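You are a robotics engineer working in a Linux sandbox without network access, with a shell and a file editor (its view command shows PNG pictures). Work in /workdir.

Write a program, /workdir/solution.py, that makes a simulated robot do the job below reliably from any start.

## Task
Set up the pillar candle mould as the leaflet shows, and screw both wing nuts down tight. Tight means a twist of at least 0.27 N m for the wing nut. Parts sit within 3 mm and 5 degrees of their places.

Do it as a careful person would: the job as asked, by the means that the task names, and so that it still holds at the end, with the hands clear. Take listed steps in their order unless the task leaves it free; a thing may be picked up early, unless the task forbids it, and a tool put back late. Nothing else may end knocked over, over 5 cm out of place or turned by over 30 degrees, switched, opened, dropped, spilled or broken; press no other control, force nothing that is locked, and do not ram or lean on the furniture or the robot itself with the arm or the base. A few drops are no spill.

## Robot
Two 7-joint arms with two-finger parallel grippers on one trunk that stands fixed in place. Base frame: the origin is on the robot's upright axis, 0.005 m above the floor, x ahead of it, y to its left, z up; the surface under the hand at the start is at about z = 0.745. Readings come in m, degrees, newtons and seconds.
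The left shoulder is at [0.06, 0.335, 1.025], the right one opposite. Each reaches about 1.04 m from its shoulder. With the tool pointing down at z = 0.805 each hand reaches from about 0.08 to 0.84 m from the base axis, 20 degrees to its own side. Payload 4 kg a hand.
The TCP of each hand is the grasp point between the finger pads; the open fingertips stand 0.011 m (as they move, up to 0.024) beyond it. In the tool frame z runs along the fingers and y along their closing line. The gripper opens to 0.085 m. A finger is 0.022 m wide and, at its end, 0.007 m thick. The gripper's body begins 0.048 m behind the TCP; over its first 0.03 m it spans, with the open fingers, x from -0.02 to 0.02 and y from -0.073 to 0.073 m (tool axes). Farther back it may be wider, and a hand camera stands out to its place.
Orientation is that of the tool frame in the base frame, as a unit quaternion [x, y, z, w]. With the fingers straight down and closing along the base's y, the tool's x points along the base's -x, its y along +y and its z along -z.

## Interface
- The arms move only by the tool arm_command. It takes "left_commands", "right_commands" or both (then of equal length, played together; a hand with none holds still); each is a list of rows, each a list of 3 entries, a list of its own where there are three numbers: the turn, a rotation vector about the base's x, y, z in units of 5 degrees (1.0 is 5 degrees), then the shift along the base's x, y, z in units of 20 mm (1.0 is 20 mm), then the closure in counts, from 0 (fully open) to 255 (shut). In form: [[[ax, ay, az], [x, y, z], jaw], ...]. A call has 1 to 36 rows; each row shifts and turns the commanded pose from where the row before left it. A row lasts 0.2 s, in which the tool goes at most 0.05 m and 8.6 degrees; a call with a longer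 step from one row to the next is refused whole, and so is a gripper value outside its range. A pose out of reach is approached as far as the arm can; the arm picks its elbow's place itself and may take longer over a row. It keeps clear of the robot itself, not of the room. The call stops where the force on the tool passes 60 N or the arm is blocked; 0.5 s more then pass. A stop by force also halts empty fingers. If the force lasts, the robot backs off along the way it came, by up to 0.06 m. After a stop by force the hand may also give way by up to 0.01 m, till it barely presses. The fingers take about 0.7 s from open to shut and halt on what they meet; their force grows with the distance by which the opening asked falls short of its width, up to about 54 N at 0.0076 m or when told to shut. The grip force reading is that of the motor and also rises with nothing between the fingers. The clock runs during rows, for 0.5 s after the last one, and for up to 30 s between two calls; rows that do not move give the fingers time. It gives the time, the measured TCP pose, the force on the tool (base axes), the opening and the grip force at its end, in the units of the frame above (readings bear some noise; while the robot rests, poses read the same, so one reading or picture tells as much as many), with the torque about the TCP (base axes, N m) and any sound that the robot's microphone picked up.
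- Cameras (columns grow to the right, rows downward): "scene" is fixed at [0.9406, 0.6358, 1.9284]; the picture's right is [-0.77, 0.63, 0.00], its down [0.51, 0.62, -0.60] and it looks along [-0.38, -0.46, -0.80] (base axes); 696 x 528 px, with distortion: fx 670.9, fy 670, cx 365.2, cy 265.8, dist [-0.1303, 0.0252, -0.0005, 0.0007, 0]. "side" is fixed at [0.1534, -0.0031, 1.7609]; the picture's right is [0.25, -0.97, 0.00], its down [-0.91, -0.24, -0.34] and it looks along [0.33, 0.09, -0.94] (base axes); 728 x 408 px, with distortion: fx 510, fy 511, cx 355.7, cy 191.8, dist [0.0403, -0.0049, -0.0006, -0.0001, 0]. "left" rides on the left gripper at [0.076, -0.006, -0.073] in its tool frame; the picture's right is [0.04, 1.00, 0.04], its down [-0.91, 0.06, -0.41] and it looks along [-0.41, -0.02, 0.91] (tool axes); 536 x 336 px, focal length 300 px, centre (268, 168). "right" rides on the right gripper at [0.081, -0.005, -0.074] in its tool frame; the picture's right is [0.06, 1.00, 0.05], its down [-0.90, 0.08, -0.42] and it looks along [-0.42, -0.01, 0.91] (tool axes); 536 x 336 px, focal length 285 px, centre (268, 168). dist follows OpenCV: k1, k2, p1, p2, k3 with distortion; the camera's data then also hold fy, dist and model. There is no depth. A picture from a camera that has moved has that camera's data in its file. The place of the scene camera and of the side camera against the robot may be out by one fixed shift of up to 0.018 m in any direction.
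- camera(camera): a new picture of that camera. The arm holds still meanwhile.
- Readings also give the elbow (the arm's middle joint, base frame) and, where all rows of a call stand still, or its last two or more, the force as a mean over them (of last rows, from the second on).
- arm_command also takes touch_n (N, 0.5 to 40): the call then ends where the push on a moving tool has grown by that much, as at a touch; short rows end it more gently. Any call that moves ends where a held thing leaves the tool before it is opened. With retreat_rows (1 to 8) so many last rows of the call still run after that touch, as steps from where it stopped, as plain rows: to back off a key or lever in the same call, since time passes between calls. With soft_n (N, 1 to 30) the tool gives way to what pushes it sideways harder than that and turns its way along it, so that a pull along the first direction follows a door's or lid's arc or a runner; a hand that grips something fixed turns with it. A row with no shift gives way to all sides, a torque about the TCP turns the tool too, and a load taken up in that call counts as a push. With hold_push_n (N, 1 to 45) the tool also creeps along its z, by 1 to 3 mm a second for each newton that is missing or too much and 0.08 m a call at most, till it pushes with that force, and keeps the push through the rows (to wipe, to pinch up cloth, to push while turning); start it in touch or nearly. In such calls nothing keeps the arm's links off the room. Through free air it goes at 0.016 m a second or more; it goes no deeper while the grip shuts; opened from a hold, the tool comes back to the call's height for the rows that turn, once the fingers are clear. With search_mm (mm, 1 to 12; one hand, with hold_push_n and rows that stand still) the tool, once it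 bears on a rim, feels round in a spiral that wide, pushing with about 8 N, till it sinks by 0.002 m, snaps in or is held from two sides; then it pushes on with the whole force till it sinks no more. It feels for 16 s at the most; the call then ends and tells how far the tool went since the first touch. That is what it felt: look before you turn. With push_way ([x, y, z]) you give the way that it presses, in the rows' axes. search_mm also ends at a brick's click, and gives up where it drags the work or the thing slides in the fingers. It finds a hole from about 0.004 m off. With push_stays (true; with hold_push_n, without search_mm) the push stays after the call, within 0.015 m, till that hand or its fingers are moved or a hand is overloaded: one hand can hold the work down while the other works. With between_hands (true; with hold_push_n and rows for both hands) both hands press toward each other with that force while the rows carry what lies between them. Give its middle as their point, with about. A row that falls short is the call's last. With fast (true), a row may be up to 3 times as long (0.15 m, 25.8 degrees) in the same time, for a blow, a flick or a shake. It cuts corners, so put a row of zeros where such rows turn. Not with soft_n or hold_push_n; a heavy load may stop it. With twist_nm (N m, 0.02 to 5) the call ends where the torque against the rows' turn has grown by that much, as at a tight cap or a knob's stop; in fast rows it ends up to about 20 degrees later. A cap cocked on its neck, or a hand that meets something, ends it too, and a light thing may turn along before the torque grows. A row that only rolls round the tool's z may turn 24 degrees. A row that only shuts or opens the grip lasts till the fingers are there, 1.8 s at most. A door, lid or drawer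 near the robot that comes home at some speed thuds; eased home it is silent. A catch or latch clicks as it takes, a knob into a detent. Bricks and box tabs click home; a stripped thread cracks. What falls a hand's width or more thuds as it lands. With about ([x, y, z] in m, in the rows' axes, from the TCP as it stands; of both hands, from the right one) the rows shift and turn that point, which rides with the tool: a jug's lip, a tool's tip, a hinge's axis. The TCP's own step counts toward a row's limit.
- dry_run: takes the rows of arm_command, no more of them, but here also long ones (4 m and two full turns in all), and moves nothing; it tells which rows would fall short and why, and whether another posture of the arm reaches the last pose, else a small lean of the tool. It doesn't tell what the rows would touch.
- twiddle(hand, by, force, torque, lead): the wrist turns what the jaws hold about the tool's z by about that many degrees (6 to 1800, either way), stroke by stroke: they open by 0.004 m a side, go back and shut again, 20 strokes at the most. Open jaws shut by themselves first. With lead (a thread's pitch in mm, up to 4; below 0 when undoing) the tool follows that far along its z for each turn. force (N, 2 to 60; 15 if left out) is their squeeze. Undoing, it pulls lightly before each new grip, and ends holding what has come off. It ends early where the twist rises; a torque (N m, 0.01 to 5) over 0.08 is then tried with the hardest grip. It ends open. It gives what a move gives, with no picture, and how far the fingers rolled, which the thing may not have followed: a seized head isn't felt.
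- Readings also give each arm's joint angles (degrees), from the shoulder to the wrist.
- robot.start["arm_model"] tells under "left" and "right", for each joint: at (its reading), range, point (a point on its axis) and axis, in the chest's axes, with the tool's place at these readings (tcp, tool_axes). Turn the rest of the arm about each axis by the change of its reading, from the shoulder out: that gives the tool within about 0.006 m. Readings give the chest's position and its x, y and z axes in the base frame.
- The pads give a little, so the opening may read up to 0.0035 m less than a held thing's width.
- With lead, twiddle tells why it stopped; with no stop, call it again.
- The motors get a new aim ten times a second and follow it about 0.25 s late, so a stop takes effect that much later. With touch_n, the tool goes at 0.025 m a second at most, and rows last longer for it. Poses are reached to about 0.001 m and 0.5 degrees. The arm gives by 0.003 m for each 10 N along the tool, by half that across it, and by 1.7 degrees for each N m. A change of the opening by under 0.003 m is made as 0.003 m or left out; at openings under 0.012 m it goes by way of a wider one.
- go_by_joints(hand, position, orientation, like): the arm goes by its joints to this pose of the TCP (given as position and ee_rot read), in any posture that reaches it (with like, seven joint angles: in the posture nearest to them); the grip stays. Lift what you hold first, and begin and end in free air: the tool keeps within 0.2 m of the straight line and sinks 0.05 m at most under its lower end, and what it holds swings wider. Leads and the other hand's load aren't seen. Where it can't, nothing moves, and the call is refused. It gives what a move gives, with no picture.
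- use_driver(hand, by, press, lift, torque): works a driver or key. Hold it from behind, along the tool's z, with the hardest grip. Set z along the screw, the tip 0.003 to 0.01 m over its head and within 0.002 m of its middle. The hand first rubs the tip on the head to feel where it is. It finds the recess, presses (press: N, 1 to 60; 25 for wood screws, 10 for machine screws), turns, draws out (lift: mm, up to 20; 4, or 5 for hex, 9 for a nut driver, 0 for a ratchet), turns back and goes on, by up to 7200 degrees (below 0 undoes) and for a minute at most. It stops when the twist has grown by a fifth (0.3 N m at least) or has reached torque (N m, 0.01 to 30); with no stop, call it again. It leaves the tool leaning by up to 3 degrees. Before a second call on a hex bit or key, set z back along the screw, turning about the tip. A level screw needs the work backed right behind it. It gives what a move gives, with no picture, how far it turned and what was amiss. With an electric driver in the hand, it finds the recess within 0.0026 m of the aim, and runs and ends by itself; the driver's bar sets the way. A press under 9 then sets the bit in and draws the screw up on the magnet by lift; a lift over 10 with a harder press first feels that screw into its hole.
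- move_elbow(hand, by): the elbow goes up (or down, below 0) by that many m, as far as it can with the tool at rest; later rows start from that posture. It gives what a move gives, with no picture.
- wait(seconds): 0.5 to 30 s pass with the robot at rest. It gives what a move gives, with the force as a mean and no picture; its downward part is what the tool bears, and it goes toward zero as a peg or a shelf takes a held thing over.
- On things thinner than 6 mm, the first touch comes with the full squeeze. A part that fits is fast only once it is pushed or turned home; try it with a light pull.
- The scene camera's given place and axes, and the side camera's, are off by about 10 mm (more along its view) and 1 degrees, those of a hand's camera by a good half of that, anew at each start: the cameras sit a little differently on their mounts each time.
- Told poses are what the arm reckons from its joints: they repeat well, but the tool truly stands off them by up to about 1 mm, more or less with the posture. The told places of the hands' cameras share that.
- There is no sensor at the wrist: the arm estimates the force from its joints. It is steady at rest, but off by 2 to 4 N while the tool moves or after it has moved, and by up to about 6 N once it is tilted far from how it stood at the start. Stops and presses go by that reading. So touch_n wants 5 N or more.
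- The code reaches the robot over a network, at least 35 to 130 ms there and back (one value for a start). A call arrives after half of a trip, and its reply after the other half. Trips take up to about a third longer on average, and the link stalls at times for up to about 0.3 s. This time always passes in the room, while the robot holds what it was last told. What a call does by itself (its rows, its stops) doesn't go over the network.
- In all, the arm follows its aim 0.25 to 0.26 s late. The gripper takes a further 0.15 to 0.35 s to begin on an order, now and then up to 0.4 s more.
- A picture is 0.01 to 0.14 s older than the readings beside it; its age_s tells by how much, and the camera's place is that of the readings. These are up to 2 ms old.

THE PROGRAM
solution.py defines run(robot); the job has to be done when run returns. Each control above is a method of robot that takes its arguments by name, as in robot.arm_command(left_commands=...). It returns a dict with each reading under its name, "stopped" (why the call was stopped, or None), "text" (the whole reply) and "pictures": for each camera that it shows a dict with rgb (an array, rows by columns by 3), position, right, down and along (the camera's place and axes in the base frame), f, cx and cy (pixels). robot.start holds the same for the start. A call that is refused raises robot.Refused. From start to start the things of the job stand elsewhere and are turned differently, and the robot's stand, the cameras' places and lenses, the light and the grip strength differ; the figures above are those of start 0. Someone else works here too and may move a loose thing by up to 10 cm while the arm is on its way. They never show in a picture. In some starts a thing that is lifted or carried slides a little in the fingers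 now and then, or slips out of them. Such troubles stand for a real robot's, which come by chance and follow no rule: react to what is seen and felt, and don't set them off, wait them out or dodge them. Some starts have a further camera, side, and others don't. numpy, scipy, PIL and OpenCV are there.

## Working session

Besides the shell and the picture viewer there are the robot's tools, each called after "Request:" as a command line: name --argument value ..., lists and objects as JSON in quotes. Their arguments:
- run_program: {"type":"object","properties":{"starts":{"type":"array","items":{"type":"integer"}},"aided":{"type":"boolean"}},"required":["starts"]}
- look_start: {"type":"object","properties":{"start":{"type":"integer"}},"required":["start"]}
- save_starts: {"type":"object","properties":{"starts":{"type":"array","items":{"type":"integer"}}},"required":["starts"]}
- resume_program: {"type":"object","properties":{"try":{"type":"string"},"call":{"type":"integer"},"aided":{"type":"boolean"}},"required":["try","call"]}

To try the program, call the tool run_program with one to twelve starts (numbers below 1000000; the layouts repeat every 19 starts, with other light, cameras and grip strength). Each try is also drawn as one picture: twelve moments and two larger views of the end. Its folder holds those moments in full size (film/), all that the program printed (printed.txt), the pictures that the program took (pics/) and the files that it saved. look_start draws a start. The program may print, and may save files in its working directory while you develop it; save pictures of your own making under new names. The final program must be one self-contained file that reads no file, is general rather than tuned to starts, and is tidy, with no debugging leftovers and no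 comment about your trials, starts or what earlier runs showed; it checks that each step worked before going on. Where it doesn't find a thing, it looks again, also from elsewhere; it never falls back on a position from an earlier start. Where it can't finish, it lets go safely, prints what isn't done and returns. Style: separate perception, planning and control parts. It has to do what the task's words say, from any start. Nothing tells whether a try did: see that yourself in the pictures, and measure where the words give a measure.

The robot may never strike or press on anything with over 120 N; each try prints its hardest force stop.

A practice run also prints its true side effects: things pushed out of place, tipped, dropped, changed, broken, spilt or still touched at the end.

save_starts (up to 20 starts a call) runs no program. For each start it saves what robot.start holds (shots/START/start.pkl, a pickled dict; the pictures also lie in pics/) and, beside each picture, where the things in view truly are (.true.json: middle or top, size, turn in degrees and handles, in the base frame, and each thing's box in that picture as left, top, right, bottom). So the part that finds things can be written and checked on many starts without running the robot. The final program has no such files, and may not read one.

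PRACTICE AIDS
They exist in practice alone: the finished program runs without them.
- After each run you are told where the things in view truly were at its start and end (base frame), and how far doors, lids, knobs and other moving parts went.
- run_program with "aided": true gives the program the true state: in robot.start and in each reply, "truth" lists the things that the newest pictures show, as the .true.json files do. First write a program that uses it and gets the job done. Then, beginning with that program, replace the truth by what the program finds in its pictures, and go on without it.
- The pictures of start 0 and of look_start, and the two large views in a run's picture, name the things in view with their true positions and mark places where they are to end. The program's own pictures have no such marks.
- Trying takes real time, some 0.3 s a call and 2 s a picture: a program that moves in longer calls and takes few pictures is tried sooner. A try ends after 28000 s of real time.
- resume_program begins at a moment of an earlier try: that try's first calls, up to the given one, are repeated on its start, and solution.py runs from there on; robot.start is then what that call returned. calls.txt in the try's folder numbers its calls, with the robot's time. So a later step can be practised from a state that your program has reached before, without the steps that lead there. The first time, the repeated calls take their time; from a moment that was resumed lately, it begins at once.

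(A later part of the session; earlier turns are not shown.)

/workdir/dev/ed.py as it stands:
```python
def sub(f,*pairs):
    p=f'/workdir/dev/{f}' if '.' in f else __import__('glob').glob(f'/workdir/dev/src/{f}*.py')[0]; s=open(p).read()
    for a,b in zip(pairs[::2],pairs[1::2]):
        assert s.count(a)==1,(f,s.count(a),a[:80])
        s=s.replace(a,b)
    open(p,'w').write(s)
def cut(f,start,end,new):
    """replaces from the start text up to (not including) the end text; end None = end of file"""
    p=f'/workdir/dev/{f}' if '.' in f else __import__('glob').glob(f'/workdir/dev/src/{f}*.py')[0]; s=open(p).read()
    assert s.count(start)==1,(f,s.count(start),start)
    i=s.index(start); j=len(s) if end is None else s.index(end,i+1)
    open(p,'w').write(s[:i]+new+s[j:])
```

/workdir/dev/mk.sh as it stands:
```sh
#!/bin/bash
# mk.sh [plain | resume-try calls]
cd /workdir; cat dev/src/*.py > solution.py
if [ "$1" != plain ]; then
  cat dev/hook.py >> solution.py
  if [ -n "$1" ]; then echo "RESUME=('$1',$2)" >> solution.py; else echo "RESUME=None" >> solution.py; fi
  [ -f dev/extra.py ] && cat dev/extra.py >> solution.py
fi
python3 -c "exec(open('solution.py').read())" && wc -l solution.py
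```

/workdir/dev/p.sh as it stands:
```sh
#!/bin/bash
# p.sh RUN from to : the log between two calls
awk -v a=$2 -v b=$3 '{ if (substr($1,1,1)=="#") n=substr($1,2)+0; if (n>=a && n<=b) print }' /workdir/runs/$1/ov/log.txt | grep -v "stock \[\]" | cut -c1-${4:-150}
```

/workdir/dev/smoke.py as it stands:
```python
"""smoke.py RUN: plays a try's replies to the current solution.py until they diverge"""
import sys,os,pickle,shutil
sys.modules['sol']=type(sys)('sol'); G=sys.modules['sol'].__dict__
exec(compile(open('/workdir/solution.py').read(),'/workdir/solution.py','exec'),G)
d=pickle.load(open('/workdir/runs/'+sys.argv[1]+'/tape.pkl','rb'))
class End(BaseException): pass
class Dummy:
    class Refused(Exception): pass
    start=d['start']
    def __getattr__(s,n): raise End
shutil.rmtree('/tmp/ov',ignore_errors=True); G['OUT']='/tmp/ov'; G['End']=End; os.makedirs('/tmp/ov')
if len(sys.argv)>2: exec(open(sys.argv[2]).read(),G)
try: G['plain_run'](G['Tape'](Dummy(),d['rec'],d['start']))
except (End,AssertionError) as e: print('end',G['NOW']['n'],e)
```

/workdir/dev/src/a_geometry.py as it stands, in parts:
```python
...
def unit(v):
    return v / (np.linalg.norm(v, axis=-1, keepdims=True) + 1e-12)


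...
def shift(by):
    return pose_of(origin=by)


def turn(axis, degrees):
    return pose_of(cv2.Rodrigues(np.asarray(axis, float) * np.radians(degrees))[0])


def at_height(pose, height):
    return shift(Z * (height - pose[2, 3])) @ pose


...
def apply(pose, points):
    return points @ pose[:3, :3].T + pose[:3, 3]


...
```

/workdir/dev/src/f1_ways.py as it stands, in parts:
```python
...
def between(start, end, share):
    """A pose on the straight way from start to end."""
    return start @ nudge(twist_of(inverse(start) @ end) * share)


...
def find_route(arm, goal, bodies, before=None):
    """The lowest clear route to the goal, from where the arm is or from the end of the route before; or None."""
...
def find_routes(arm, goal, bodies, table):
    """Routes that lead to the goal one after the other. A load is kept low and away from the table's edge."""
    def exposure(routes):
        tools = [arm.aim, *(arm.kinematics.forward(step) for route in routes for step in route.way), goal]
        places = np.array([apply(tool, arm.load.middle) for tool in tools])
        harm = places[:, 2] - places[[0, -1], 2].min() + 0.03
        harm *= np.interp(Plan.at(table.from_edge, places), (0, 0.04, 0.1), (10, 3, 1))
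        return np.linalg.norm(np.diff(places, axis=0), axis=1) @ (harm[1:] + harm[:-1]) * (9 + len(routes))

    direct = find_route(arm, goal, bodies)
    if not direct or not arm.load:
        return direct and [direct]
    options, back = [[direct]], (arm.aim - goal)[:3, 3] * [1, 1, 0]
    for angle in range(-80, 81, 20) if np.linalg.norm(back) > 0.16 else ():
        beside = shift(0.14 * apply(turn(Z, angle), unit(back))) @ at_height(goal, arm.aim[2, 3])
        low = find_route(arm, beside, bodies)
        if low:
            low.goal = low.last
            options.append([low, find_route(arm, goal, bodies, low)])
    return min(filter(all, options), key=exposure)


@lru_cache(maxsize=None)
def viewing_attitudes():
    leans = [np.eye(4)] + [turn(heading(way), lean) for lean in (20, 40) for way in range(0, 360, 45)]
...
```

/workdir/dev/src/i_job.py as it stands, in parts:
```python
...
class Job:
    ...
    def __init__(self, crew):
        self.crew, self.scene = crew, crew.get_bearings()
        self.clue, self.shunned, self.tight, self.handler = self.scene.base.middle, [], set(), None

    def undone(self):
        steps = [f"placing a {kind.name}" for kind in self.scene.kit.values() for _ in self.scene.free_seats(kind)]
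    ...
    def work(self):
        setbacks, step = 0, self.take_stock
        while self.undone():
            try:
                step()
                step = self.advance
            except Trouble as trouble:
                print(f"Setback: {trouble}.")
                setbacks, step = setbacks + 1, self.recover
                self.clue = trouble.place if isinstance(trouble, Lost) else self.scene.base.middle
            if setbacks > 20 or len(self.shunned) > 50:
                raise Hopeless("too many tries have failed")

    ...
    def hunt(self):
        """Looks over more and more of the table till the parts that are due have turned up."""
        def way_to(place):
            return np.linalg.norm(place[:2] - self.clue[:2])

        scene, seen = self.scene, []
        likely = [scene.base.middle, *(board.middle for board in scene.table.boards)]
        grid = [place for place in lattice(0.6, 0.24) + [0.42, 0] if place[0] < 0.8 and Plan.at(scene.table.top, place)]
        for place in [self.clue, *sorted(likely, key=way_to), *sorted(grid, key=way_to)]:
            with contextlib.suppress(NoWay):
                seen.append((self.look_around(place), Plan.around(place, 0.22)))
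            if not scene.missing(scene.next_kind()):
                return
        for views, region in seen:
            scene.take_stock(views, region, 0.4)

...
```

```bash
cd /workdir/dev; cat > /tmp/e.py <<'EOF'
from ed import *
cut('f1','''    direct = find_route(arm, goal, bodies)
    if not direct or not arm.load:''','''@lru_cache(maxsize=None)
def viewing_attitudes''','''    def by_way_of(poses):
        routes = []
        for pose in [*poses, goal]:
            routes.append(find_route(arm, pose, bodies, *routes[-1:]))
            if not routes[-1]:
                return None
            if pose is not goal:
                routes[-1].goal = routes[-1].last
        return routes

    direct = by_way_of([])
    if not direct or not arm.load:
        return direct
    detours = [[shift(Z * 0.02) @ between(arm.aim, goal, i / count) for i in range(1, count)] for count in (2, 4)]
    back = (arm.aim - goal)[:3, 3] * [1, 1, 0]
    if np.linalg.norm(back) > 0.16:
        detours += [[shift(0.14 * apply(turn(Z, angle), unit(back))) @ at_height(goal, arm.aim[2, 3])]
                    for angle in range(-80, 81, 20)]
    return min(filter(None, [direct, *map(by_way_of, detours)]), key=exposure)


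''')
sub('i_','''self.handler = self.scene.base.middle, [], set(), None
''','''self.handler = self.scene.base.middle, [], set(), None
        self.vain_hunts = 0
''','''            if setbacks > 20 or len(self.shunned) > 50:''','''            if setbacks > 20 or len(self.shunned) > 50 or self.vain_hunts > 3:''',
'''                return
        for views, region in seen:''','''                return
        self.vain_hunts += 1
        for views, region in seen:''')
EOF
PYTHONPATH=. python3 /tmp/e.py; sed -n 50,85p src/f1_ways.py; cat src/d4_scene.py
```

```text
        way = np.linspace(begin, end, int(abs(end - begin).max() / 2.5) + 3)
        if all(hand_is_clear(kinematics.forward(step), arm.width, bodies, 12 * MM, arm.load) for step in way):
            if last is goal or line_is_clear(goal, last, arm.width, bodies, 0.5 * MM, arm.load):
                return Route(first, way, last, goal)
    return None


def find_routes(arm, goal, bodies, table):
    """Routes that lead to the goal one after the other. A load is kept low and away from the table's edge."""
    def exposure(routes):
        tools = [arm.aim, *(arm.kinematics.forward(step) for route in routes for step in route.way), goal]
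        places = np.array([apply(tool, arm.load.middle) for tool in tools])
        harm = places[:, 2] - places[[0, -1], 2].min() + 0.03
        harm *= np.interp(Plan.at(table.from_edge, places), (0, 0.04, 0.1), (10, 3, 1))
        return np.linalg.norm(np.diff(places, axis=0), axis=1) @ (harm[1:] + harm[:-1]) * (9 + len(routes))

    def by_way_of(poses):
        routes = []
        for pose in [*poses, goal]:
            routes.append(find_route(arm, pose, bodies, *routes[-1:]))
            if not routes[-1]:
                return None
            if pose is not goal:
                routes[-1].goal = routes[-1].last
        return routes

    direct = by_way_of([])
    if not direct or not arm.load:
        return direct
    detours = [[shift(Z * 0.02) @ between(arm.aim, goal, i / count) for i in range(1, count)] for count in (2, 4)]
    back = (arm.aim - goal)[:3, 3] * [1, 1, 0]
    if np.linalg.norm(back) > 0.16:
        detours += [[shift(0.14 * apply(turn(Z, angle), unit(back))) @ at_height(goal, arm.aim[2, 3])]
                    for angle in range(-80, 81, 20)]
    return min(filter(None, [direct, *map(by_way_of, detours)]), key=exposure)

TABLE_HEIGHT, TALLEST = 0.745, 0.145
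GROUNDS = ("table", "board")
SURE = 0.6
FROM_AFAR = (14, 7, 4, 3, 2, 2)


def refit(views, body, others, reaches=FROM_AFAR):
    fit([(view, body) for view in views], [body.belief], others, reaches)
    return body


class Scene:
    """What is known of the table and the things on it. Mounted parts, by kind and seat, ride with the base."""

    def __init__(self, survey, base):
        self.survey, self.base = survey, base
        self.scale, self.loose, self.sticks, self.doubted = 1.0, [], [], []
        self.mounted, self.on_base = {}, {}
        self.measure([])

    def measure(self, close_ups):
        """Calibrates the cameras on the base and then finds the furniture."""
        self.scale *= calibrate(self.survey + close_ups, self.base)
        if close_ups:
            self.scale *= calibrate(self.survey + close_ups, self.base, pads=True)
        self.kit, self.table = make_kit(self.scale), Table(self.survey, self.base.pose[2, 3])
        self.leaflet = find_leaflet(self.survey, self.base)[0]

    def mould(self):
        return [self.base, *self.mounted.values()]

    def things(self, but=None):
        things = [*self.mould(), self.leaflet, *self.sticks, *self.loose]
        return [body for body in things if body is not but]

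    def obstacles(self, but=None, headroom=0.0):
        """All that a hand must keep clear of. The table's left end, with a shelf beyond it, counts as a wall."""
        return [barrier("table", (-1, 2), (-2, 2), (0, self.table.height + headroom)), *self.table.boards,
                barrier("wall", (-1, 2), (self.table.left_end + 0.03, 2), (0, 3)), *self.things(but)]

    def free_seats(self, kind):
        return [seat for seat in range(len(kind.seats)) if (kind.name, seat) not in self.mounted]

    def next_kind(self):
        return next(kind for kind in self.kit.values() if self.free_seats(kind))

    def loose_of(self, kind):
        return [part for part in self.loose if part.kind == kind.name]

    def missing(self, kind):
        return len(self.free_seats(kind)) > len(self.loose_of(kind))

    def doubt(self, part):
        """Forgets a loose part; what shows in its place counts for less from now on."""
        self.loose.remove(part)
        self.doubted.append(part.middle)

    def _rated(self, kind, pose, views, others, reaches=(7, 5, 3, 2, 2)):
        body = refit(views, kind.body(pose, 15, 15), others, reaches)
        return merit(views, body, self.table, others), body

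    def _candidates(self, kind, views, others, region):
        """Lists of rated bodies: lying in each of the usual ways, then fallen onto a free seat or the base."""
        for lie in kind.lies:
            yield search(kind, lie, views, self.table, others, region)
        for seat in (self.base.pose @ kind.seats[seat] for seat in self.free_seats(kind)):
            if Plan.at(region, seat[:3, 3]):
                yield [self._rated(kind, seat @ shift(share * kind.entry) @ turn(Z, yaw), views, others)
                       for share in (0, 0.4, 0.8) for yaw in range(0, 180 if kind.screwed else 1, 20)]
        by_the_base = region & ndimage.binary_dilation(Plan.footprint([self.base]), iterations=10)
        ledges = [self.table.height + height * MM for height in (3, 12, 20)]
        for lie in kind.lies if by_the_base.any() else ():
            yield search(kind, lie, views, self.table, others, by_the_base, ledges)

    def _best(self, kind, views, others, region, enough, doubted=()):
        found = []
        for candidates in self._candidates(kind, views, others, region):
            found += [(value - sum(0.1 for place in doubted if np.linalg.norm(place - body.middle) < 0.03), body)
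                      for value, body in candidates]
            found.sort(key=lambda result: -result[0])
            if found and found[0][0] > enough:
                break
        return found

    def take_stock(self, views, region, least):
        """Adds the missing parts that the views show over this region of the plan with at least this merit."""
        region = region & self.table.top & ~Plan.footprint([self.leaflet])
        for kind in map(self.kit.get, ("band", "bar", "half", "pin", "nut")):
            if kind.screwed and self.table.wood and not self.sticks:
                self.sticks = [find_sticks(self.survey, self.table.wood, self.things())[0]]
            while self.missing(kind):
                found = self._best(kind, views, self.things(), region, SURE, self.doubted)
                if not found or found[0][0] < least:
                    break
                self.loose.append(kind.body(kind.levelled(found[0][1].pose)))

    def relocate(self, part, views):
        """The loose part as close views show it at or near its place, with its merit."""
        kind, others, radius = self.kit[part.kind], self.things(part), part.shape.radius
        for board in self.table.boards + self.sticks:
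            board.belief.renew(board.pose, (2, 2, 0.1), (0.02, 0.02, 0.4))
            refit(views, board, self.things())
        found = [self._rated(kind, part.pose, views, others, FROM_AFAR)]
        if found[0][0] < SURE + 0.1:
            region = Plan.around(apply(part.pose, part.shape.heart), 0.7 * radius)
            near = self._best(kind, views, others, region, SURE + 0.1)
            found += [result for result in near if np.linalg.norm(result[1].middle - part.middle) < radius]
            pose = max(found, key=lambda result: result[0])[1].pose
            for axis, way in itertools.product((X, Y, Z), (-4 * MM, 4 * MM)):
                lever = np.linalg.norm(np.cross(kind.shape.skin - kind.shape.middle, axis), axis=1).max()
                rocked = pose @ about(kind.shape.middle, turn(axis, np.degrees(way / lever)))
                found.append(self._rated(kind, rocked, views, others))
        best, body = max(found, key=lambda result: result[0])
        return best, kind.body(kind.levelled(body.pose))

    def confirm(self, part, view, earlier):
        """Corrects the part's pose by a view from just over it; tells whether it is still in its place."""
        kind, others = self.kit[part.kind], self.things(part)
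        body = refit([view], kind.body(part.pose, (3, 3, 0.5), 1), others)
        if (np.linalg.norm(body.middle - part.middle) > 4 * MM
                or agreement([view], body, others) < 0.5 * agreement(earlier, part, others)):
            return False
        fit([(each, body) for each in (view, *earlier)], [body.belief, *(each.stance for each in earlier)], others,
            reaches=(4, 3, 2, 2))
        twist = twist_of(inverse(part.pose) @ body.pose)
        part.belief.pose = part.pose @ nudge(twist * [1, 1, 1, 0, 0, 1]) if tilt_of(part.pose) < 0.1 else body.pose
        return True

    def follow_mould(self, views, held=()):
        """Follows the mould, which is loose on the table; tells whether the views show it."""
        belief, others = self.base.belief, [*self.things(), *held]
        last = shift(Z * (self.table.height - belief.pose[2, 3])) @ belief.pose

        def starts():
            yield last
            turned = [last @ turn(Z, yaw) for yaw in range(-60, 61, 3)]
            yield from (pose for _, pose in scan(views, self.base, turned, 0.12, 3 * MM, held)[:3])

        for pose in starts():
            belief.renew(pose, (8, 8, 0.4), (0.03, 0.03, 5))
            fit(list(itertools.product(views, self.mould())), [belief], others, reaches=(8, 6, 4, 3, 2, 2))
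            if agreement(views, self.base, others) > 0.35:
                return True
        belief.pose = last
        return False

    def follow_load(self, view, load):
        """The held part as the view shows it, for it may have slid or swung between the pads."""
        def rated(pose, place, angle):
            body = refit([view], load.at(pose, place, angle, held=True), self.things())
            return agreement([view], body, self.things()), body

        kept = rated(load.pose, (1, 0.3, 0.3), (0.5, 1, 1))
        moved = max((rated(shift(Z * slide * MM) @ turn(Y, swung) @ load.pose, (10, 0.3, 10), (0.5, 10, 1))
                     for slide in (0, -8, 8, 18) for swung in (0, -12, 12)), key=lambda result: result[0])
        best, body = moved if moved[0] > kept[0] + 0.06 else kept
        return body if best > 0.25 else load

    def follow_nut(self, view, seat, expected):
        """The pose of the nut on a stud, which is expected at about this height and yaw."""
        kind, stud = self.kit["nut"], self.base.pose @ self.kit["nut"].seats[seat]
        height = np.clip(expected[2, 3], self.bar_top(), stud[2, 3] + 3 * MM)
        pose = pose_of((swing(expected[:3, 2], Z) @ expected)[:3, :3], [*stud[:2, 3], height])
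        others = self.things(self.mounted["nut", seat])
        best = 0.3, pose
        for yaw in sorted(range(-90, 90, 15), key=abs):
            nut = kind.body(pose @ turn(Z, yaw), (0.4, 0.4, 1), (0.1, 0.1, 10))
            refit([view], nut, others, (7, 4, 3, 2, 2))
            best = max(best, (agreement([view], nut, others), nut.pose), key=lambda result: result[0])
            if best[0] > SURE:
                break
        return best[1]

    def bar_top(self):
        return self.base.pose[2, 3] + BAR_TOP * self.scale * MM

    def mount(self, kind, seat, pose):
        """Notes that a part stands upright in a seat, at this pose."""
        local = inverse(self.base.pose) @ pose
        local = self.on_base[kind.name, seat] = about(apply(local, kind.shape.middle), swing(local[:3, 2], Z)) @ local
        self.mounted[kind.name, seat] = Body(kind.name, kind.shape.moved(local), self.base.belief)

    def check_seat(self, part, views):
        """Counts the part as mounted if the views show it properly in a free seat, and tells whether they do."""
        kind, others = self.kit[part.kind], self.things(part)
        body = max((refit(views, kind.body(part.pose, 4, 3), others, FROM_AFAR[skip:]) for skip in range(3)),
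                   key=lambda fitted: agreement(views, fitted, others))
        for seat, same in itertools.product(self.free_seats(kind), kind.symmetries):
            pose = kind.levelled(body.pose) @ same
            if kind.sits(inverse(self.base.pose @ kind.seats[seat]) @ pose) and agreement(views, body, others) > 0.48:
                self.loose.remove(part)
                self.mount(kind, seat, pose)
                return True
        return False

    def review(self, views):
        """Counts those mounted parts as loose again that ought to show in their seats but don't."""
        for key, part in list(self.mounted.items()):
            kind, others = self.kit[part.kind], self.things()
            if not kind.screwed and unhidden(views, part, others) > 0.4 and agreement(views, part, others) < 0.45:
                del self.mounted[key]
                self.loose.insert(0, kind.body(self.base.pose @ self.on_base[key]))
```

```bash
cd /workdir; dev/mk.sh; export OMP_NUM_THREADS=1 OPENBLAS_NUM_THREADS=1; timeout 500 python3 dev/smoke.py 030_start77 2>&1 | tail; tail -3 /tmp/ov/log.txt
```

```text
2415 solution.py
#70 Setback: the part left the fingers.
#95 Setback: the part left the fingers.
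#157 Setback: the arm fell short of its aim.
end 160 tape diverges at 160: camera arm_command
#154 231s pick w48.7 [-0. -0. 0.]
Setback: the arm fell short of its aim.
#159 248s feel False [96.9 -171. 19.] f [0.3 1.4 -3.6]
```

Request:
run_program --starts '[88,89,90,91,92,93,94,95,96,97,98,99]' --aided true

```text
start 88: the program ran to its end; ended at 962 s after 607 calls; force stops 0; side effects: none; picture: runs/031_start88/film.png
truly, at the start (base frame, m): mould base middle [0.581, -0.038, 0.82], turned 15.0 degrees; wick pin middle [0.659, 0.268, 0.825], turned 163.0 degrees; mould half middle [0.563, 0.327, 0.816], turned -63.0 degrees; mould half middle [0.531, 0.268, 0.816], turned 14.0 degrees; clamp band middle [0.558, -0.218, 0.78], turned 127.0 degrees; top bar middle [0.633, -0.332, 0.779], turned -40.0 degrees; wing nut middle [0.437, -0.416, 0.775], turned -11.0 degrees; wing nut middle [0.459, -0.218, 0.776], turned -17.0 degrees; mould clamp board middle [0.567, -0.323, 0.768], turned -98.0 degrees; mould half board middle [0.654, 0.272, 0.764], turned -98.0 degrees
truly, at the end (base frame, m): mould base middle [0.581, -0.038, 0.82], turned 14.0 degrees; wick pin middle [0.58, -0.038, 0.821], turned 118.0 degrees; mould half middle [0.568, -0.041, 0.817], turned -166.0 degrees; mould half middle [0.594, -0.035, 0.817], turned 14.0 degrees; clamp band middle [0.581, -0.038, 0.822], turned -166.0 degrees; top bar middle [0.58, -0.038, 0.868], turned 14.0 degrees; wing nut middle [0.637, -0.025, 0.883], turned -33.0 degrees; wing nut middle [0.524, -0.052, 0.883], turned -30.0 degrees
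#405 A wing nut is tight.
#602 A wing nut is tight.
#607 The mould is set up and both wing nuts are tight.

start 89: the program ran to its end; ended at 884 s after 559 calls; force stops 0; side effects: none; picture: runs/031_start89/film.png
truly, at the start (base frame, m): mould base middle [0.524, -0.129, 0.821], turned -99.0 degrees; wick pin middle [0.53, 0.095, 0.826], turned 24.0 degrees; mould half middle [0.482, 0.238, 0.817], turned 143.0 degrees; mould half middle [0.391, 0.107, 0.817], turned -132.0 degrees; clamp band middle [0.391, -0.379, 0.78], turned -65.0 degrees; top bar middle [0.587, -0.368, 0.782], turned -86.0 degrees; wing nut middle [0.381, -0.285, 0.776], turned 63.0 degrees; wing nut middle [0.484, -0.525, 0.765], turned 173.0 degrees; mould clamp board middle [0.507, -0.374, 0.768], turned -86.0 degrees; mould half board middle [0.514, 0.143, 0.764], turned -97.0 degrees; mould leaflet middle [0.795, -0.123, 0.891], turned -94.0 degrees
truly, at the end (base frame, m): mould base middle [0.524, -0.129, 0.821], turned -99.0 degrees; wick pin middle [0.524, -0.129, 0.823], turned -2.0 degrees; mould half middle [0.527, -0.115, 0.818], turned 81.0 degrees; mould half middle [0.522, -0.142, 0.818], turned -99.0 degrees; clamp band middle [0.525, -0.128, 0.824], turned 81.0 degrees; top bar middle [0.525, -0.129, 0.871], turned -100.0 degrees; wing nut middle [0.514, -0.187, 0.886], turned -56.0 degrees; wing nut middle [0.534, -0.07, 0.886], turned -52.0 degrees; black bag middle [0.257, 0.709, 0.957], its own corners [[0.116, 0.52, 0.957], [0.378, 0.507, 0.96], [0.398, 0.906, 0.957], [0.135, 0.919, 0.957]], 100% lying open
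#384 A wing nut is tight.
#554 A wing nut is tight.
#559 The mould is set up and both wing nuts are tight.

start 90: the program ran to its end; ended at 988 s after 630 calls; force stops 0; side effects: none; picture: runs/031_start90/film.png
truly, at the start (base frame, m): mould base middle [0.525, 0.068, 0.812], turned -46.0 degrees; wick pin middle [0.576, 0.431, 0.816], turned 77.0 degrees; mould half middle [0.677, 0.355, 0.807], turned 179.0 degrees; mould half middle [0.457, 0.396, 0.807], turned 154.0 degrees; clamp band middle [0.437, -0.279, 0.766], turned 35.0 degrees; top bar middle [0.637, -0.217, 0.768], turned -77.0 degrees; wing nut middle [0.449, -0.099, 0.751], turned -9.0 degrees; wing nut middle [0.604, -0.101, 0.761], turned -163.0 degrees; mould half board middle [0.555, 0.345, 0.75], turned -84.0 degrees; mould clamp board middle [0.554, -0.236, 0.754], turned -77.0 degrees; mould leaflet middle [0.828, 0.089, 0.877], turned -89.0 degrees
truly, at the end (base frame, m): mould base middle [0.524, 0.067, 0.812], turned -45.0 degrees; wick pin middle [0.524, 0.068, 0.813], turned 15.0 degrees; mould half middle [0.514, 0.078, 0.808], turned 134.0 degrees; mould half middle [0.534, 0.057, 0.808], turned -46.0 degrees; clamp band middle [0.524, 0.067, 0.814], turned 134.0 degrees; top bar middle [0.524, 0.067, 0.864], turned -45.0 degrees; wing nut middle [0.569, 0.022, 0.881], turned -60.0 degrees; wing nut middle [0.48, 0.113, 0.881], turned 118.0 degrees
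#252 Setback: the part left the fingers.
#458 A wing nut is tight.
#626 A wing nut is tight.
#630 The mould is set up and both wing nuts are tight.

start 91: the program ran to its end; ended at 975 s after 629 calls; force stops 0; side effects: none; picture: runs/031_start91/film.png
truly, at the start (base frame, m): mould base middle [0.456, -0.007, 0.824], turned 0.0 degrees; wick pin middle [0.609, 0.247, 0.828], turned 158.0 degrees; mould half middle [0.402, 0.249, 0.819], turned 19.0 degrees; mould half middle [0.507, 0.233, 0.819], turned -60.0 degrees; clamp band middle [0.446, -0.306, 0.78], turned -150.0 degrees; top bar middle [0.589, -0.329, 0.782], turned -99.0 degrees; wing nut middle [0.56, -0.208, 0.775], turned 153.0 degrees; wing nut middle [0.542, -0.432, 0.775], turned -80.0 degrees; mould clamp board middle [0.516, -0.318, 0.767], turned -99.0 degrees; mould half board middle [0.474, 0.281, 0.763], turned -85.0 degrees; mould leaflet middle [0.777, -0.054, 0.89], turned -88.0 degrees
truly, at the end (base frame, m): mould base middle [0.455, -0.011, 0.824], turned -3.0 degrees; wick pin middle [0.455, -0.011, 0.825], turned 95.0 degrees; mould half middle [0.469, -0.012, 0.82], turned -2.0 degrees; mould half middle [0.44, -0.01, 0.82], turned 177.0 degrees; clamp band middle [0.455, -0.011, 0.826], turned 178.0 degrees; top bar middle [0.455, -0.011, 0.876], turned 177.0 degrees; wing nut middle [0.392, -0.008, 0.892], turned 64.0 degrees; wing nut middle [0.518, -0.014, 0.892], turned 138.0 degrees; mould half board middle [0.474, 0.281, 0.763], turned -85.0 degrees
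#70 Setback: the part left the fingers.
#131 Setback: the part left the fingers.
#456 A wing nut is tight.
#625 A wing nut is tight.
#629 The mould is set up and both wing nuts are tight.

start 92: the program ran to its end; ended at 1174 s after 730 calls; force stops 0; side effects: none; picture: runs/031_start92/film.png
truly, at the start (base frame, m): mould base middle [0.591, -0.095, 0.808], turned 166.0 degrees; wick pin middle [0.772, 0.284, 0.813], turned 131.0 degrees; mould half middle [0.763, 0.098, 0.804], turned 169.0 degrees; mould half middle [0.654, 0.142, 0.804], turned 157.0 degrees; clamp band middle [0.518, -0.292, 0.764], turned -142.0 degrees; top bar middle [0.708, -0.322, 0.766], turned 95.0 degrees; wing nut middle [0.629, -0.394, 0.759], turned 115.0 degrees; wing nut middle [0.668, -0.397, 0.76], turned -111.0 degrees; mould clamp board middle [0.635, -0.335, 0.752], turned -90.0 degrees; mould half board middle [0.663, 0.192, 0.749], turned -97.0 degrees
truly, at the end (base frame, m): mould base middle [0.587, -0.099, 0.808], turned 166.0 degrees; wick pin middle [0.586, -0.099, 0.809], turned 86.0 degrees; mould half middle [0.573, -0.096, 0.804], turned 165.0 degrees; mould half middle [0.6, -0.103, 0.804], turned -15.0 degrees; clamp band middle [0.586, -0.1, 0.81], turned 165.0 degrees; top bar middle [0.587, -0.1, 0.859], turned -14.0 degrees; wing nut middle [0.646, -0.115, 0.875], turned 123.0 degrees; wing nut middle [0.527, -0.084, 0.875], turned 133.0 degrees
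#103 Setback: the part left the fingers.
#508 A wing nut is tight.
#726 A wing nut is tight.
#730 The mould is set up and both wing nuts are tight.

start 93: the program ran to its end; ended at 1404 s after 865 calls; force stops 0; side effects: none; picture: runs/031_start93/film.png
truly, at the start (base frame, m): mould base middle [0.627, -0.06, 0.82], turned 40.0 degrees; wick pin middle [0.749, 0.293, 0.824], turned -15.0 degrees; mould half middle [0.679, 0.142, 0.815], turned -69.0 degrees; mould half middle [0.584, 0.319, 0.815], turned -23.0 degrees; clamp band middle [0.465, -0.402, 0.776], turned 173.0 degrees; top bar middle [0.64, -0.357, 0.778], turned -103.0 degrees; wing nut middle [0.421, -0.309, 0.765], turned 83.0 degrees; wing nut middle [0.675, -0.398, 0.772], turned -129.0 degrees; mould clamp board middle [0.565, -0.34, 0.764], turned -103.0 degrees; mould half board middle [0.618, 0.22, 0.759], turned -103.0 degrees
truly, at the end (base frame, m): mould base middle [0.627, -0.06, 0.82], turned 40.0 degrees; wick pin middle [0.575, -0.163, 0.813], turned -95.0 degrees; mould half middle [0.638, -0.051, 0.816], turned 40.0 degrees; mould half middle [0.616, -0.069, 0.816], turned -139.0 degrees; clamp band middle [0.627, -0.06, 0.822], turned -139.0 degrees; top bar middle [0.627, -0.06, 0.872], turned -140.0 degrees; wing nut middle [0.579, -0.1, 0.888], turned 73.0 degrees; wing nut middle [0.674, -0.019, 0.888], turned -101.0 degrees
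#172 Setback: the part left the fingers.
#212 Setback: the fingers did not get the half.
#236 Setback: the fingers did not get the half.
#262 Setback: the fingers did not get the half.
#346 Setback: the half is not where it was thought to be.
#642 A wing nut is tight.
#861 A wing nut is tight.
#865 The mould is set up and both wing nuts are tight.

start 94: the program ran to its end; ended at 1049 s after 679 calls; force stops 0; side effects: none; picture: runs/031_start94/film.png
truly, at the start (base frame, m): mould base middle [0.525, -0.014, 0.81], turned 53.0 degrees; wick pin middle [0.403, 0.179, 0.816], turned -38.0 degrees; mould half middle [0.438, 0.329, 0.807], turned 116.0 degrees; mould half middle [0.565, 0.189, 0.807], turned -168.0 degrees; clamp band middle [0.445, -0.448, 0.767], turned -23.0 degrees; top bar middle [0.645, -0.313, 0.774], turned -91.0 degrees; wing nut middle [0.52, -0.444, 0.757], turned -85.0 degrees; wing nut middle [0.549, -0.333, 0.766], turned -171.0 degrees; mould clamp board middle [0.559, -0.311, 0.759], turned -91.0 degrees; mould leaflet middle [0.815, -0.025, 0.881], turned -84.0 degrees; mould half board middle [0.5, 0.29, 0.754], turned -92.0 degrees
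truly, at the end (base frame, m): mould base middle [0.526, -0.015, 0.81], turned 52.0 degrees; wick pin middle [0.526, -0.015, 0.812], turned -45.0 degrees; mould half middle [0.518, -0.026, 0.807], turned -128.0 degrees; mould half middle [0.535, -0.005, 0.807], turned 52.0 degrees; clamp band middle [0.526, -0.015, 0.813], turned 52.0 degrees; top bar middle [0.527, -0.015, 0.859], turned -128.0 degrees; wing nut middle [0.562, 0.031, 0.874], turned 88.0 degrees; wing nut middle [0.49, -0.061, 0.874], turned -95.0 degrees
#456 A wing nut is tight.
#674 A wing nut is tight.
#679 The mould is set up and both wing nuts are tight.

start 95: the program ran to its end; ended at 1020 s after 640 calls; force stops 0; side effects: none; picture: runs/031_start95/film.png
truly, at the start (base frame, m): mould base middle [0.547, -0.068, 0.808], turned 105.0 degrees; wick pin middle [0.474, 0.194, 0.813], turned -152.0 degrees; mould half middle [0.492, 0.377, 0.804], turned 47.0 degrees; mould half middle [0.557, 0.354, 0.804], turned -4.0 degrees; clamp band middle [0.49, -0.258, 0.767], turned 121.0 degrees; top bar middle [0.698, -0.285, 0.77], turned 48.0 degrees; wing nut middle [0.535, -0.189, 0.762], turned -172.0 degrees; wing nut middle [0.627, -0.182, 0.762], turned 124.0 degrees; mould half board middle [0.59, 0.278, 0.751], turned -94.0 degrees; mould clamp board middle [0.612, -0.299, 0.755], turned -88.0 degrees; mould leaflet middle [0.877, -0.009, 0.878], turned -87.0 degrees
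truly, at the end (base frame, m): mould base middle [0.531, -0.081, 0.808], turned 98.0 degrees; wick pin middle [0.531, -0.081, 0.809], turned -172.0 degrees; mould half middle [0.533, -0.094, 0.804], turned -82.0 degrees; mould half middle [0.529, -0.068, 0.804], turned 98.0 degrees; clamp band middle [0.531, -0.081, 0.81], turned -82.0 degrees; top bar middle [0.531, -0.081, 0.857], turned 98.0 degrees; wing nut middle [0.522, -0.022, 0.872], turned -112.0 degrees; wing nut middle [0.54, -0.139, 0.872], turned 50.0 degrees
#432 A wing nut is tight.
#635 A wing nut is tight.
#640 The mould is set up and both wing nuts are tight.

start 96: the program ran to its end; ended at 937 s after 585 calls; force stops 0; side effects: none; picture: runs/031_start96/film.png
truly, at the start (base frame, m): mould base middle [0.517, -0.042, 0.814], turned -172.0 degrees; wick pin middle [0.644, 0.299, 0.818], turned 12.0 degrees; mould half middle [0.42, 0.143, 0.81], turned 108.0 degrees; mould half middle [0.646, 0.2, 0.81], turned 118.0 degrees; clamp band middle [0.376, -0.263, 0.773], turned -147.0 degrees; top bar middle [0.575, -0.351, 0.775], turned -85.0 degrees; wing nut middle [0.501, -0.445, 0.768], turned 140.0 degrees; wing nut middle [0.441, -0.384, 0.768], turned -98.0 degrees; mould clamp board middle [0.49, -0.358, 0.76], turned -85.0 degrees; mould half board middle [0.551, 0.225, 0.756], turned -107.0 degrees; mould leaflet middle [0.782, -0.105, 0.883], turned -96.0 degrees
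truly, at the end (base frame, m): mould base middle [0.516, -0.043, 0.814], turned -172.0 degrees; wick pin middle [0.516, -0.043, 0.816], turned -40.0 degrees; mould half middle [0.53, -0.041, 0.811], turned 8.0 degrees; mould half middle [0.503, -0.045, 0.811], turned -172.0 degrees; clamp band middle [0.516, -0.043, 0.817], turned -172.0 degrees; top bar middle [0.516, -0.043, 0.864], turned -172.0 degrees; wing nut middle [0.457, -0.051, 0.88], turned -16.0 degrees; wing nut middle [0.576, -0.035, 0.88], turned 167.0 degrees
#397 A wing nut is tight.
#580 A wing nut is tight.
#585 The mould is set up and both wing nuts are tight.

start 97: the program ran to its end; ended at 1082 s after 686 calls; force stops 0; side effects: none; picture: runs/031_start97/film.png
truly, at the start (base frame, m): mould base middle [0.551, 0.136, 0.812], turned -145.0 degrees; wick pin middle [0.53, 0.468, 0.816], turned 166.0 degrees; mould half middle [0.392, 0.373, 0.807], turned 97.0 degrees; mould half middle [0.542, 0.336, 0.807], turned 140.0 degrees; clamp band middle [0.446, -0.133, 0.77], turned 146.0 degrees; top bar middle [0.627, -0.139, 0.772], turned -90.0 degrees; wing nut middle [0.454, -0.25, 0.765], turned -106.0 degrees; wing nut middle [0.535, -0.253, 0.765], turned 70.0 degrees; mould clamp board middle [0.546, -0.139, 0.758], turned -90.0 degrees; mould half board middle [0.48, 0.449, 0.753], turned -84.0 degrees; mould leaflet middle [0.783, 0.179, 0.881], turned -83.0 degrees
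truly, at the end (base frame, m): mould base middle [0.54, 0.138, 0.812], turned -140.0 degrees; wick pin middle [0.54, 0.138, 0.813], turned 132.0 degrees; mould half middle [0.55, 0.147, 0.808], turned 40.0 degrees; mould half middle [0.529, 0.129, 0.808], turned -140.0 degrees; clamp band middle [0.54, 0.138, 0.814], turned -140.0 degrees; top bar middle [0.54, 0.138, 0.862], turned -140.0 degrees; wing nut middle [0.586, 0.177, 0.877], turned -1.0 degrees; wing nut middle [0.494, 0.099, 0.877], turned 59.0 degrees
#68 Setback: the part left the fingers.
#462 A wing nut is tight.
#681 A wing nut is tight.
#686 The mould is set up and both wing nuts are tight.

start 98: the program ran to its end; ended at 911 s after 605 calls; force stops 0; side effects: none; picture: runs/031_start98/film.png
truly, at the start (base frame, m): mould base middle [0.544, -0.131, 0.819], turned 72.0 degrees; wick pin middle [0.66, 0.142, 0.824], turned 87.0 degrees; mould half middle [0.533, 0.188, 0.815], turned 35.0 degrees; mould half middle [0.501, 0.105, 0.815], turned -120.0 degrees; clamp band middle [0.417, -0.278, 0.779], turned 124.0 degrees; top bar middle [0.579, -0.395, 0.782], turned 42.0 degrees; wing nut middle [0.632, -0.435, 0.774], turned 94.0 degrees; wing nut middle [0.515, -0.395, 0.774], turned -23.0 degrees; mould half board middle [0.566, 0.188, 0.762], turned -110.0 degrees; mould clamp board middle [0.512, -0.379, 0.767], turned -108.0 degrees; mould leaflet middle [0.819, -0.135, 0.89], turned -95.0 degrees
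truly, at the end (base frame, m): mould base middle [0.544, -0.131, 0.819], turned 72.0 degrees; wick pin middle [0.544, -0.131, 0.82], turned 51.0 degrees; mould half middle [0.548, -0.118, 0.816], turned 72.0 degrees; mould half middle [0.54, -0.143, 0.816], turned -108.0 degrees; clamp band middle [0.545, -0.13, 0.821], turned -108.0 degrees; top bar middle [0.544, -0.131, 0.868], turned 72.0 degrees; wing nut middle [0.526, -0.187, 0.883], turned -59.0 degrees; wing nut middle [0.562, -0.075, 0.883], turned 136.0 degrees
#407 A wing nut is tight.
#600 A wing nut is tight.
#605 The mould is set up and both wing nuts are tight.

start 99: the program ran to its end; ended at 1022 s after 669 calls; force stops 0; side effects: none; picture: runs/031_start99/film.png
truly, at the start (base frame, m): mould base middle [0.464, -0.015, 0.824], turned -151.0 degrees; wick pin middle [0.542, 0.374, 0.829], turned -9.0 degrees; mould half middle [0.417, 0.239, 0.819], turned 13.0 degrees; mould half middle [0.432, 0.408, 0.819], turned 145.0 degrees; clamp band middle [0.441, -0.267, 0.78], turned 76.0 degrees; top bar middle [0.559, -0.299, 0.78], turned -157.0 degrees; wing nut middle [0.362, -0.29, 0.775], turned 82.0 degrees; wing nut middle [0.616, -0.343, 0.764], turned 30.0 degrees; mould clamp board middle [0.48, -0.267, 0.767], turned -105.0 degrees; mould half board middle [0.519, 0.282, 0.763], turned -94.0 degrees; mould leaflet middle [0.787, -0.017, 0.89], turned -96.0 degrees
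truly, at the end (base frame, m): mould base middle [0.464, -0.015, 0.824], turned -151.0 degrees; wick pin middle [0.464, -0.015, 0.826], turned -70.0 degrees; mould half middle [0.477, -0.008, 0.821], turned 29.0 degrees; mould half middle [0.452, -0.022, 0.821], turned -151.0 degrees; clamp band middle [0.465, -0.015, 0.827], turned 29.0 degrees; top bar middle [0.465, -0.015, 0.877], turned -150.0 degrees; wing nut middle [0.519, 0.016, 0.893], turned -62.0 degrees; wing nut middle [0.409, -0.046, 0.893], turned 119.0 degrees; mould clamp board middle [0.48, -0.267, 0.767], turned -105.0 degrees
#437 A wing nut is tight.
#665 A wing nut is tight.
#669 The mould is set up and both wing nuts are tight.
```

```bash
cd /workdir; dev/p.sh 031_start93 0 480 | cut -c1-260
```

```text
#53 93s stock ['band [464.2 -401.6] t0', 'bar [639.9 -358.4] t17', 'half [583.8 318.6] t0', 'half [678.5 140.9] t0', 'pin [749.4 292.8] t0', 'nut [419
#59 117s relocate pin 0.84 2 moved [-0.3 0.2 -0.1] err [0. -0. 0.3] t0/0
#59 117s plan left w4.0 lean 0>0 seat 0 to [626.6 -60.3 761.8] t0 0s
#65 126s confirm True 0.88 [-0. -0.1 0.] err [0. -0.2 0.3] t0/0
#68 131s pick w4.0 [0.1 0.1 -0.3]
#74 141s load pin 0.89 [0.1 -0.2 -0.1] [0. -0.7 0.] err [-0.1 -1.5 0.] t1/0
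#74 141s mould True 0.84 [-0.2 0. 0.] -0.0 err [-0.6 -0.4 -1.]
#76 144s feel True [0.4 -1.5 8.6] f [-1.8 1.1 2.4]
#79 146s load pin 0.89 [0.6 -0.1 -0.] [-0.1 -0.6 -0.] err [0.5 -1. 0.6] t0/1
#79 146s mould True 0.83 [-0. -0. 0.] 0.0 err [-0.6 -0.5 -0.9]
#81 148s feel True [0. 0.3 5.3] f [-1.9 2.1 1.3]
#94 164s seat True pin 0.88 [-0.2 0.2 0.2] err [-0.1 -0.5 0.1] t0/0 mould True 0.82 [-0.2 -0. -0.2] -0.1 err [-0.8 -0.6 -1.1]
A pin is in its seat.
#102 173s relocate half 0.71 2 moved [0.1 -0.2 0.3] err [-0.1 -0.6 -0.] t0/0
#102 173s plan left w50.2 lean 0>0 seat 0 to [626.5 -60.4 765.7] t0 0s
#108 179s confirm True 0.76 [-0.1 -0.1 0.1] err [-0.2 -0.7 0.1] t0/0
#111 184s pick w49.9 [-0.1 0. -0.4]
#118 203s load half 0.74 [-0.7 -0.1 6.2] [0.1 -0.5 0.1] err [-0.2 -0.4 0.6] t1/1
#118 203s mould True 0.77 [0.2 0.3 0.2] 0.1 err [-0.8 -0.2 -0.9]
#123 208s load half 0.74 [0. -0. 0.] [0. -0. 0.] err [0.5 0.1 0.7] t0/0
#123 208s mould True 0.76 [-0.1 -0.1 0.] 0.0 err [-0.8 -0.4 -0.9]
#125 210s feel True [-0.3 0.2 4.5] f [-0.2 0.9 0.]
#138 227s seat True half 0.86 [-0.2 -0.3 0.3] err [0.3 -0.3 0.3] t0/0 mould True 0.81 [0.1 -0. 0.1] -0.0 err [-0.7 -0.3 -0.8] pin 0.75
A half is in its seat.
#148 237s relocate half 0.72 2 moved [0. 0.1 -1.4] err [-0.4 -1.1 -0.3] t0/0
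#148 237s plan left w50.2 lean 0>0 seat 1 to [626. -60.5 766.] t0 0s
#154 245s confirm True 0.79 [-0.1 -0.3 0.2] err [-0.5 -1.3 -0.1] t0/0
#157 250s pick w49.9 [-0.2 -0.2 0.5]
#162 261s feel True [2.1 -1.6 110.7] f [-2. 1.8 0.9]
#165 263s load half 0.69 [-0.7 -0.2 21.8] [0. -0.1 -0.3] err [-1.2 -0.4 0.2] t2/2
#165 263s mould True 0.66 [-0.7 -0.7 -0.1] -0.7 err [-0.7 -1.3 -0.9]
#168 272s feel True [0.4 -0.7 2.5] f [-0.8 1.7 -2.]
#171 273s load half 0.85 [0.1 -0.1 0.] [0.2 0.1 -0.] err [-1.5 -0.6 0.5] t0/1
#171 273s mould True 0.76 [0.5 1. -0.1] 0.5 err [-1. -0.2 -1.]
#172 275s !! stopped:stopped in row 5 (left hand): the held thing left the tool; the commanded pose is now the measured one
Setback: the part left the fingers.
#181 285s stock ['half [618.3 -79.2] t0']
#190 305s seat False half 0.20 [0.2 0.5 1.8] err [-12.1 -9.8 -0.1] t1/23 mould True 0.65 [0.3 -0.2 0.2] 0.1 err [-1. -0.6 -0.7] pin 0.65
#190 305s relocate half 0.55 2 moved [-18. -27. 8.1] err [-0.3 -0.7 0.4] t0/0
#195 320s seat False half 0.17 [-0.4 0.2 1.8] err [-12.5 -10.2 -0.2] t1/23 mould True 0.62 [0.1 0.2 -0.2] -0.0 err [-1. -0.4 -0.9] pin 0.62
#195 320s relocate half 0.48 3 moved [-18.1 -26.4 7.5] err [-0.4 -0.1 -0.3] t0/0
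#200 343s seat False half 0.19 [-1.5 -2.6 0.1] err [-11.5 -12.9 -2.] t0/23 mould True 0.66 [0.1 0. -0.1] 0.0 err [-1. -0.3 -1.] pin 0.64
#200 343s relocate half 0.52 4 moved [-18.1 -26.6 8.] err [-0.4 -0.3 0.2] t0/0
#200 343s plan right rough w53.8 lean 15>15 seat None to [540.8 -281. 765.3] t0 4s
#207 375s confirm True 0.78 [1. -0.2 0.3] err [0.6 -0.4 0.5] t0/0
#212 382s pick w85.2 [-7. 0.6 -102.8]
Setback: the fingers did not get the half.
#224 395s seat False half 0.83 [2.7 9.1 8.5] err [1. -0.2 0.8] t0/0 mould True 0.55 [0.4 -0.3 0.1] -0.3 err [0.2 -0.2 -0.6] pin 0.78
#224 395s relocate half 0.58 2 moved [0.4 0.3 0.2] err [1. -0.2 0.8] t0/0
#224 395s plan left rough w53.9 lean 15>15 seat None to [540.7 31.1 753.8] t0 4s
#231 418s confirm True 0.82 [-1.3 -0.6 -0.2] err [-0.3 -0.8 0.6] t0/0
#236 426s pick w85.2 [8.3 -0.2 -103.4]
Setback: the fingers did not get the half.
#251 444s seat False half 0.87 [2.6 9.1 8.1] err [0.4 -0.1 0.1] t0/0 mould True 0.61 [0.5 0.3 -0.] 0.1 err [-0.5 -0.2 -0.9] pin 0.78
#251 444s relocate half 0.61 2 moved [0.7 0.7 -0.5] err [0.4 -0.1 0.1] t0/0
#251 444s plan left rough w50.3 lean 7>7 seat None to [542.6 33.2 753.8] t0 4s
#257 464s confirm True 0.43 [-0.2 -0.1 0.1] err [0.2 -0.2 0.2] t0/0
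#262 471s pick w85.2 [3.1 0.3 -98.6]
Setback: the fingers did not get the half.
#276 485s seat False half 0.83 [2.7 9.2 8.1] err [0.6 -0.3 0.3] t0/0 mould True 0.62 [0.3 -0.3 0.] 0.0 err [-0.3 -0.2 -0.8] pin 0.78
#276 485s relocate half 0.59 2 moved [0.4 -0.1 0.1] err [0.6 -0.3 0.3] t0/0
#276 485s plan right rough w56.4 lean 15>15 seat None to [540.7 -280.9 765.3] t0 4s
#283 510s confirm True 0.76 [-0.1 0.2 0.3] err [0.5 -0.1 0.5] t0/0
#286 519s pick w27.1 [-0.4 -0.1 -2.4]
#290 528s feel True [5.9 1.6 30.3] f [-0.1 0. 0.1]
#300 539s relocate half 0.80 2 moved [6.5 15.2 3.7] err [0.5 -0.8 0.1] t0/0
#300 539s plan right w50.2 lean 0>0 seat 0 to [626.9 -60. 766.] t0 1s
#306 551s confirm True 0.78 [-0.3 0.2 -0.] err [0.2 -0.6 0.1] t0/0
#309 556s pick w49.9 [-0.2 0.2 -0.2]
#316 576s load half 0.74 [0.1 -0.2 -0.2] [0.3 0.1 -0.6] err [0.7 -0.6 0.1] t0/1
#316 576s mould True 0.67 [-0.2 0.2 -0.1] 0.1 err [-0.6 -0.2 -0.8]
#318 579s feel True [0. 0.2 4.7] f [-0.2 0.7 -0.9]
#330 591s seat True half 0.84 [-0.3 -0.2 0.3] err [1. 0. 0.7] t0/0 mould True 0.85 [0.7 -0.2 0.4] -0.0 err [0.1 0. -0.5] pin 0.01
A half is in its seat.
#336 596s seat False half 0.19 [-1.8 3.6 -2.] err [-16.9 -19.9 -1.5] t1/0 mould True 0.85 [0.1 -0.2 0.1] 0.0 err [0.3 0. -0.4] pin 0.04 half 0.85
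#336 596s relocate half 0.37 2 moved [19.8 28.4 -5.8] err [1.2 0.3 2.2] t2/0
#341 611s seat False half 0.21 [2.8 10.3 8.1] err [-16.2 -27.9 8.3] t2/0 mould True 0.83 [-0.1 0. -0.2] -0.1 err [0.3 -0. -0.6] pin 0.03 half 0.84
#341 611s relocate half 0.29 3 moved [20.5 28. -8.8] err [1.8 -0.2 -0.8] t0/0
#346 625s seat False half 0.18 [0.5 1.6 2.6] err [-20.2 -19.9 2.7] t1/0 mould True 0.81 [-0.1 0. -0.1] 0.0 err [0.2 -0. -0.7] pin 0.03 half 0.84
#346 625s relocate half 0.22 4 moved [15.4 25.9 -1.3] err [-3.2 -2.3 6.7] t180/0
Setback: the half is not where it was thought to be.
#353 642s stock ['half [569.4 101.7] t77']
#359 650s relocate half 0.77 2 moved [0.9 -0.4 1.4] err [0.3 0.3 -0.] t78/78
#359 650s plan left w50.2 lean 63>15 seat 1 to [626.7 -60.6 766.2] t0 0s
#365 666s confirm True 0.68 [-0.9 -0. 0.4] err [-0.5 0.3 0.4] t78/78
#368 672s pick w49.9 [-0. 0.5 -0.1]
#375 693s load half 0.77 [-0.4 -0.2 0.] [0. -0. -0.3] err [-1.6 -0.3 0.2] t0/1
#375 693s mould True 0.82 [-0.9 1. -0.4] -0.2 err [-1.3 -0.2 -1.]
#377 696s feel True [0.4 0.7 4.9] f [-1.3 2.5 -0.5]
#389 712s seat True half 0.79 [-0.2 -0.3 0.5] err [-1.3 -0.4 1.1] t0/0 mould True 0.84 [-0.1 -0.2 0.7] 0.2 err [-1.3 -0.5 -0.3] pin 0.01 half 0.66
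A half is in its seat.
#397 726s relocate band 0.73 2 moved [0.5 -0.6 -0.7] err [-0.3 -0.3 -0.1] t0/0
#397 726s plan right w57.4 lean 0>0 seat 0 to [625.7 -60.5 811.5] t0 1s
#401 730s confirm True 0.88 [-0.2 0.3 -0.2] err [-0.6 0. -0.4] t0/0
#404 734s pick w56.9 [0.3 0.1 0.6]
#411 746s load band 0.71 [-0.3 -0.1 -0.4] [0.2 -1. 0.2] err [-0.3 -1.1 -0.5] t1/0
#411 746s mould True 0.71 [1. -0.6 -0.6] 0.2 err [-0.1 -0.3 -0.9]
#413 751s feel True [-0.2 0.1 4.6] f [-1.3 -1.3 1.]
#425 764s seat True band 0.80 [-0.2 0. 0.7] err [0.2 -0.2 0.9] t1/0 mould True 0.81 [0.5 -0.2 0.3] 0.0 err [0.4 -0.1 -0.6] pin 0.02 half 0.78 half 0.7
A band is in its seat.
#433 774s relocate bar 0.80 2 moved [0.9 0.6 2.1] err [0.8 -0.8 -0.2] t12/0
#433 774s plan right w20.1 lean 12>0 seat 0 to [627.4 -60.1 866.6] t0 0s
#437 782s confirm True 0.69 [-0.1 0.2 0.1] err [0.6 -0.6 -0.2] t12/0
#440 786s pick w20.8 [-0.1 -0.1 -0.5]
#449 798s load bar 0.67 [0.1 -0. -0.] [0. -1. 0.4] err [0.7 -1.3 -0.1] t1/12
#449 798s mould True 0.69 [-0.6 -0.1 -0.5] 0.1 err [-0. -0.5 -1.]
#451 801s feel True [-0.3 0.4 6.2] f [-1.1 0.6 -0.1]
#461 813s seat True bar 0.82 [-0.1 0.1 -0.1] err [0.1 -0.3 -0.5] t0/0 mould True 0.74 [0.2 0. 0.4] -0.1 err [0.2 -0.4 -0.6] pin 0.08 half 0.75 half 0.
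A bar is in its seat.
#467 819s relocate nut 0.57 2 moved [0.7 0.1 0.8] err [-0.4 -0.1 0.] t0/0
#467 819s plan right w39.1 lean 0>0 seat None to [488. -324. 765.3] t0 4s
#471 832s confirm True 0.72 [0. -0.1 0.] err [-0.3 -0.1 0.1] t0/0
#474 836s pick w38.9 [0. 0.1 -0.1]
#478 842s feel True [-0.1 0.6 3.4] f [-0.5 -1.2 0.4]
```

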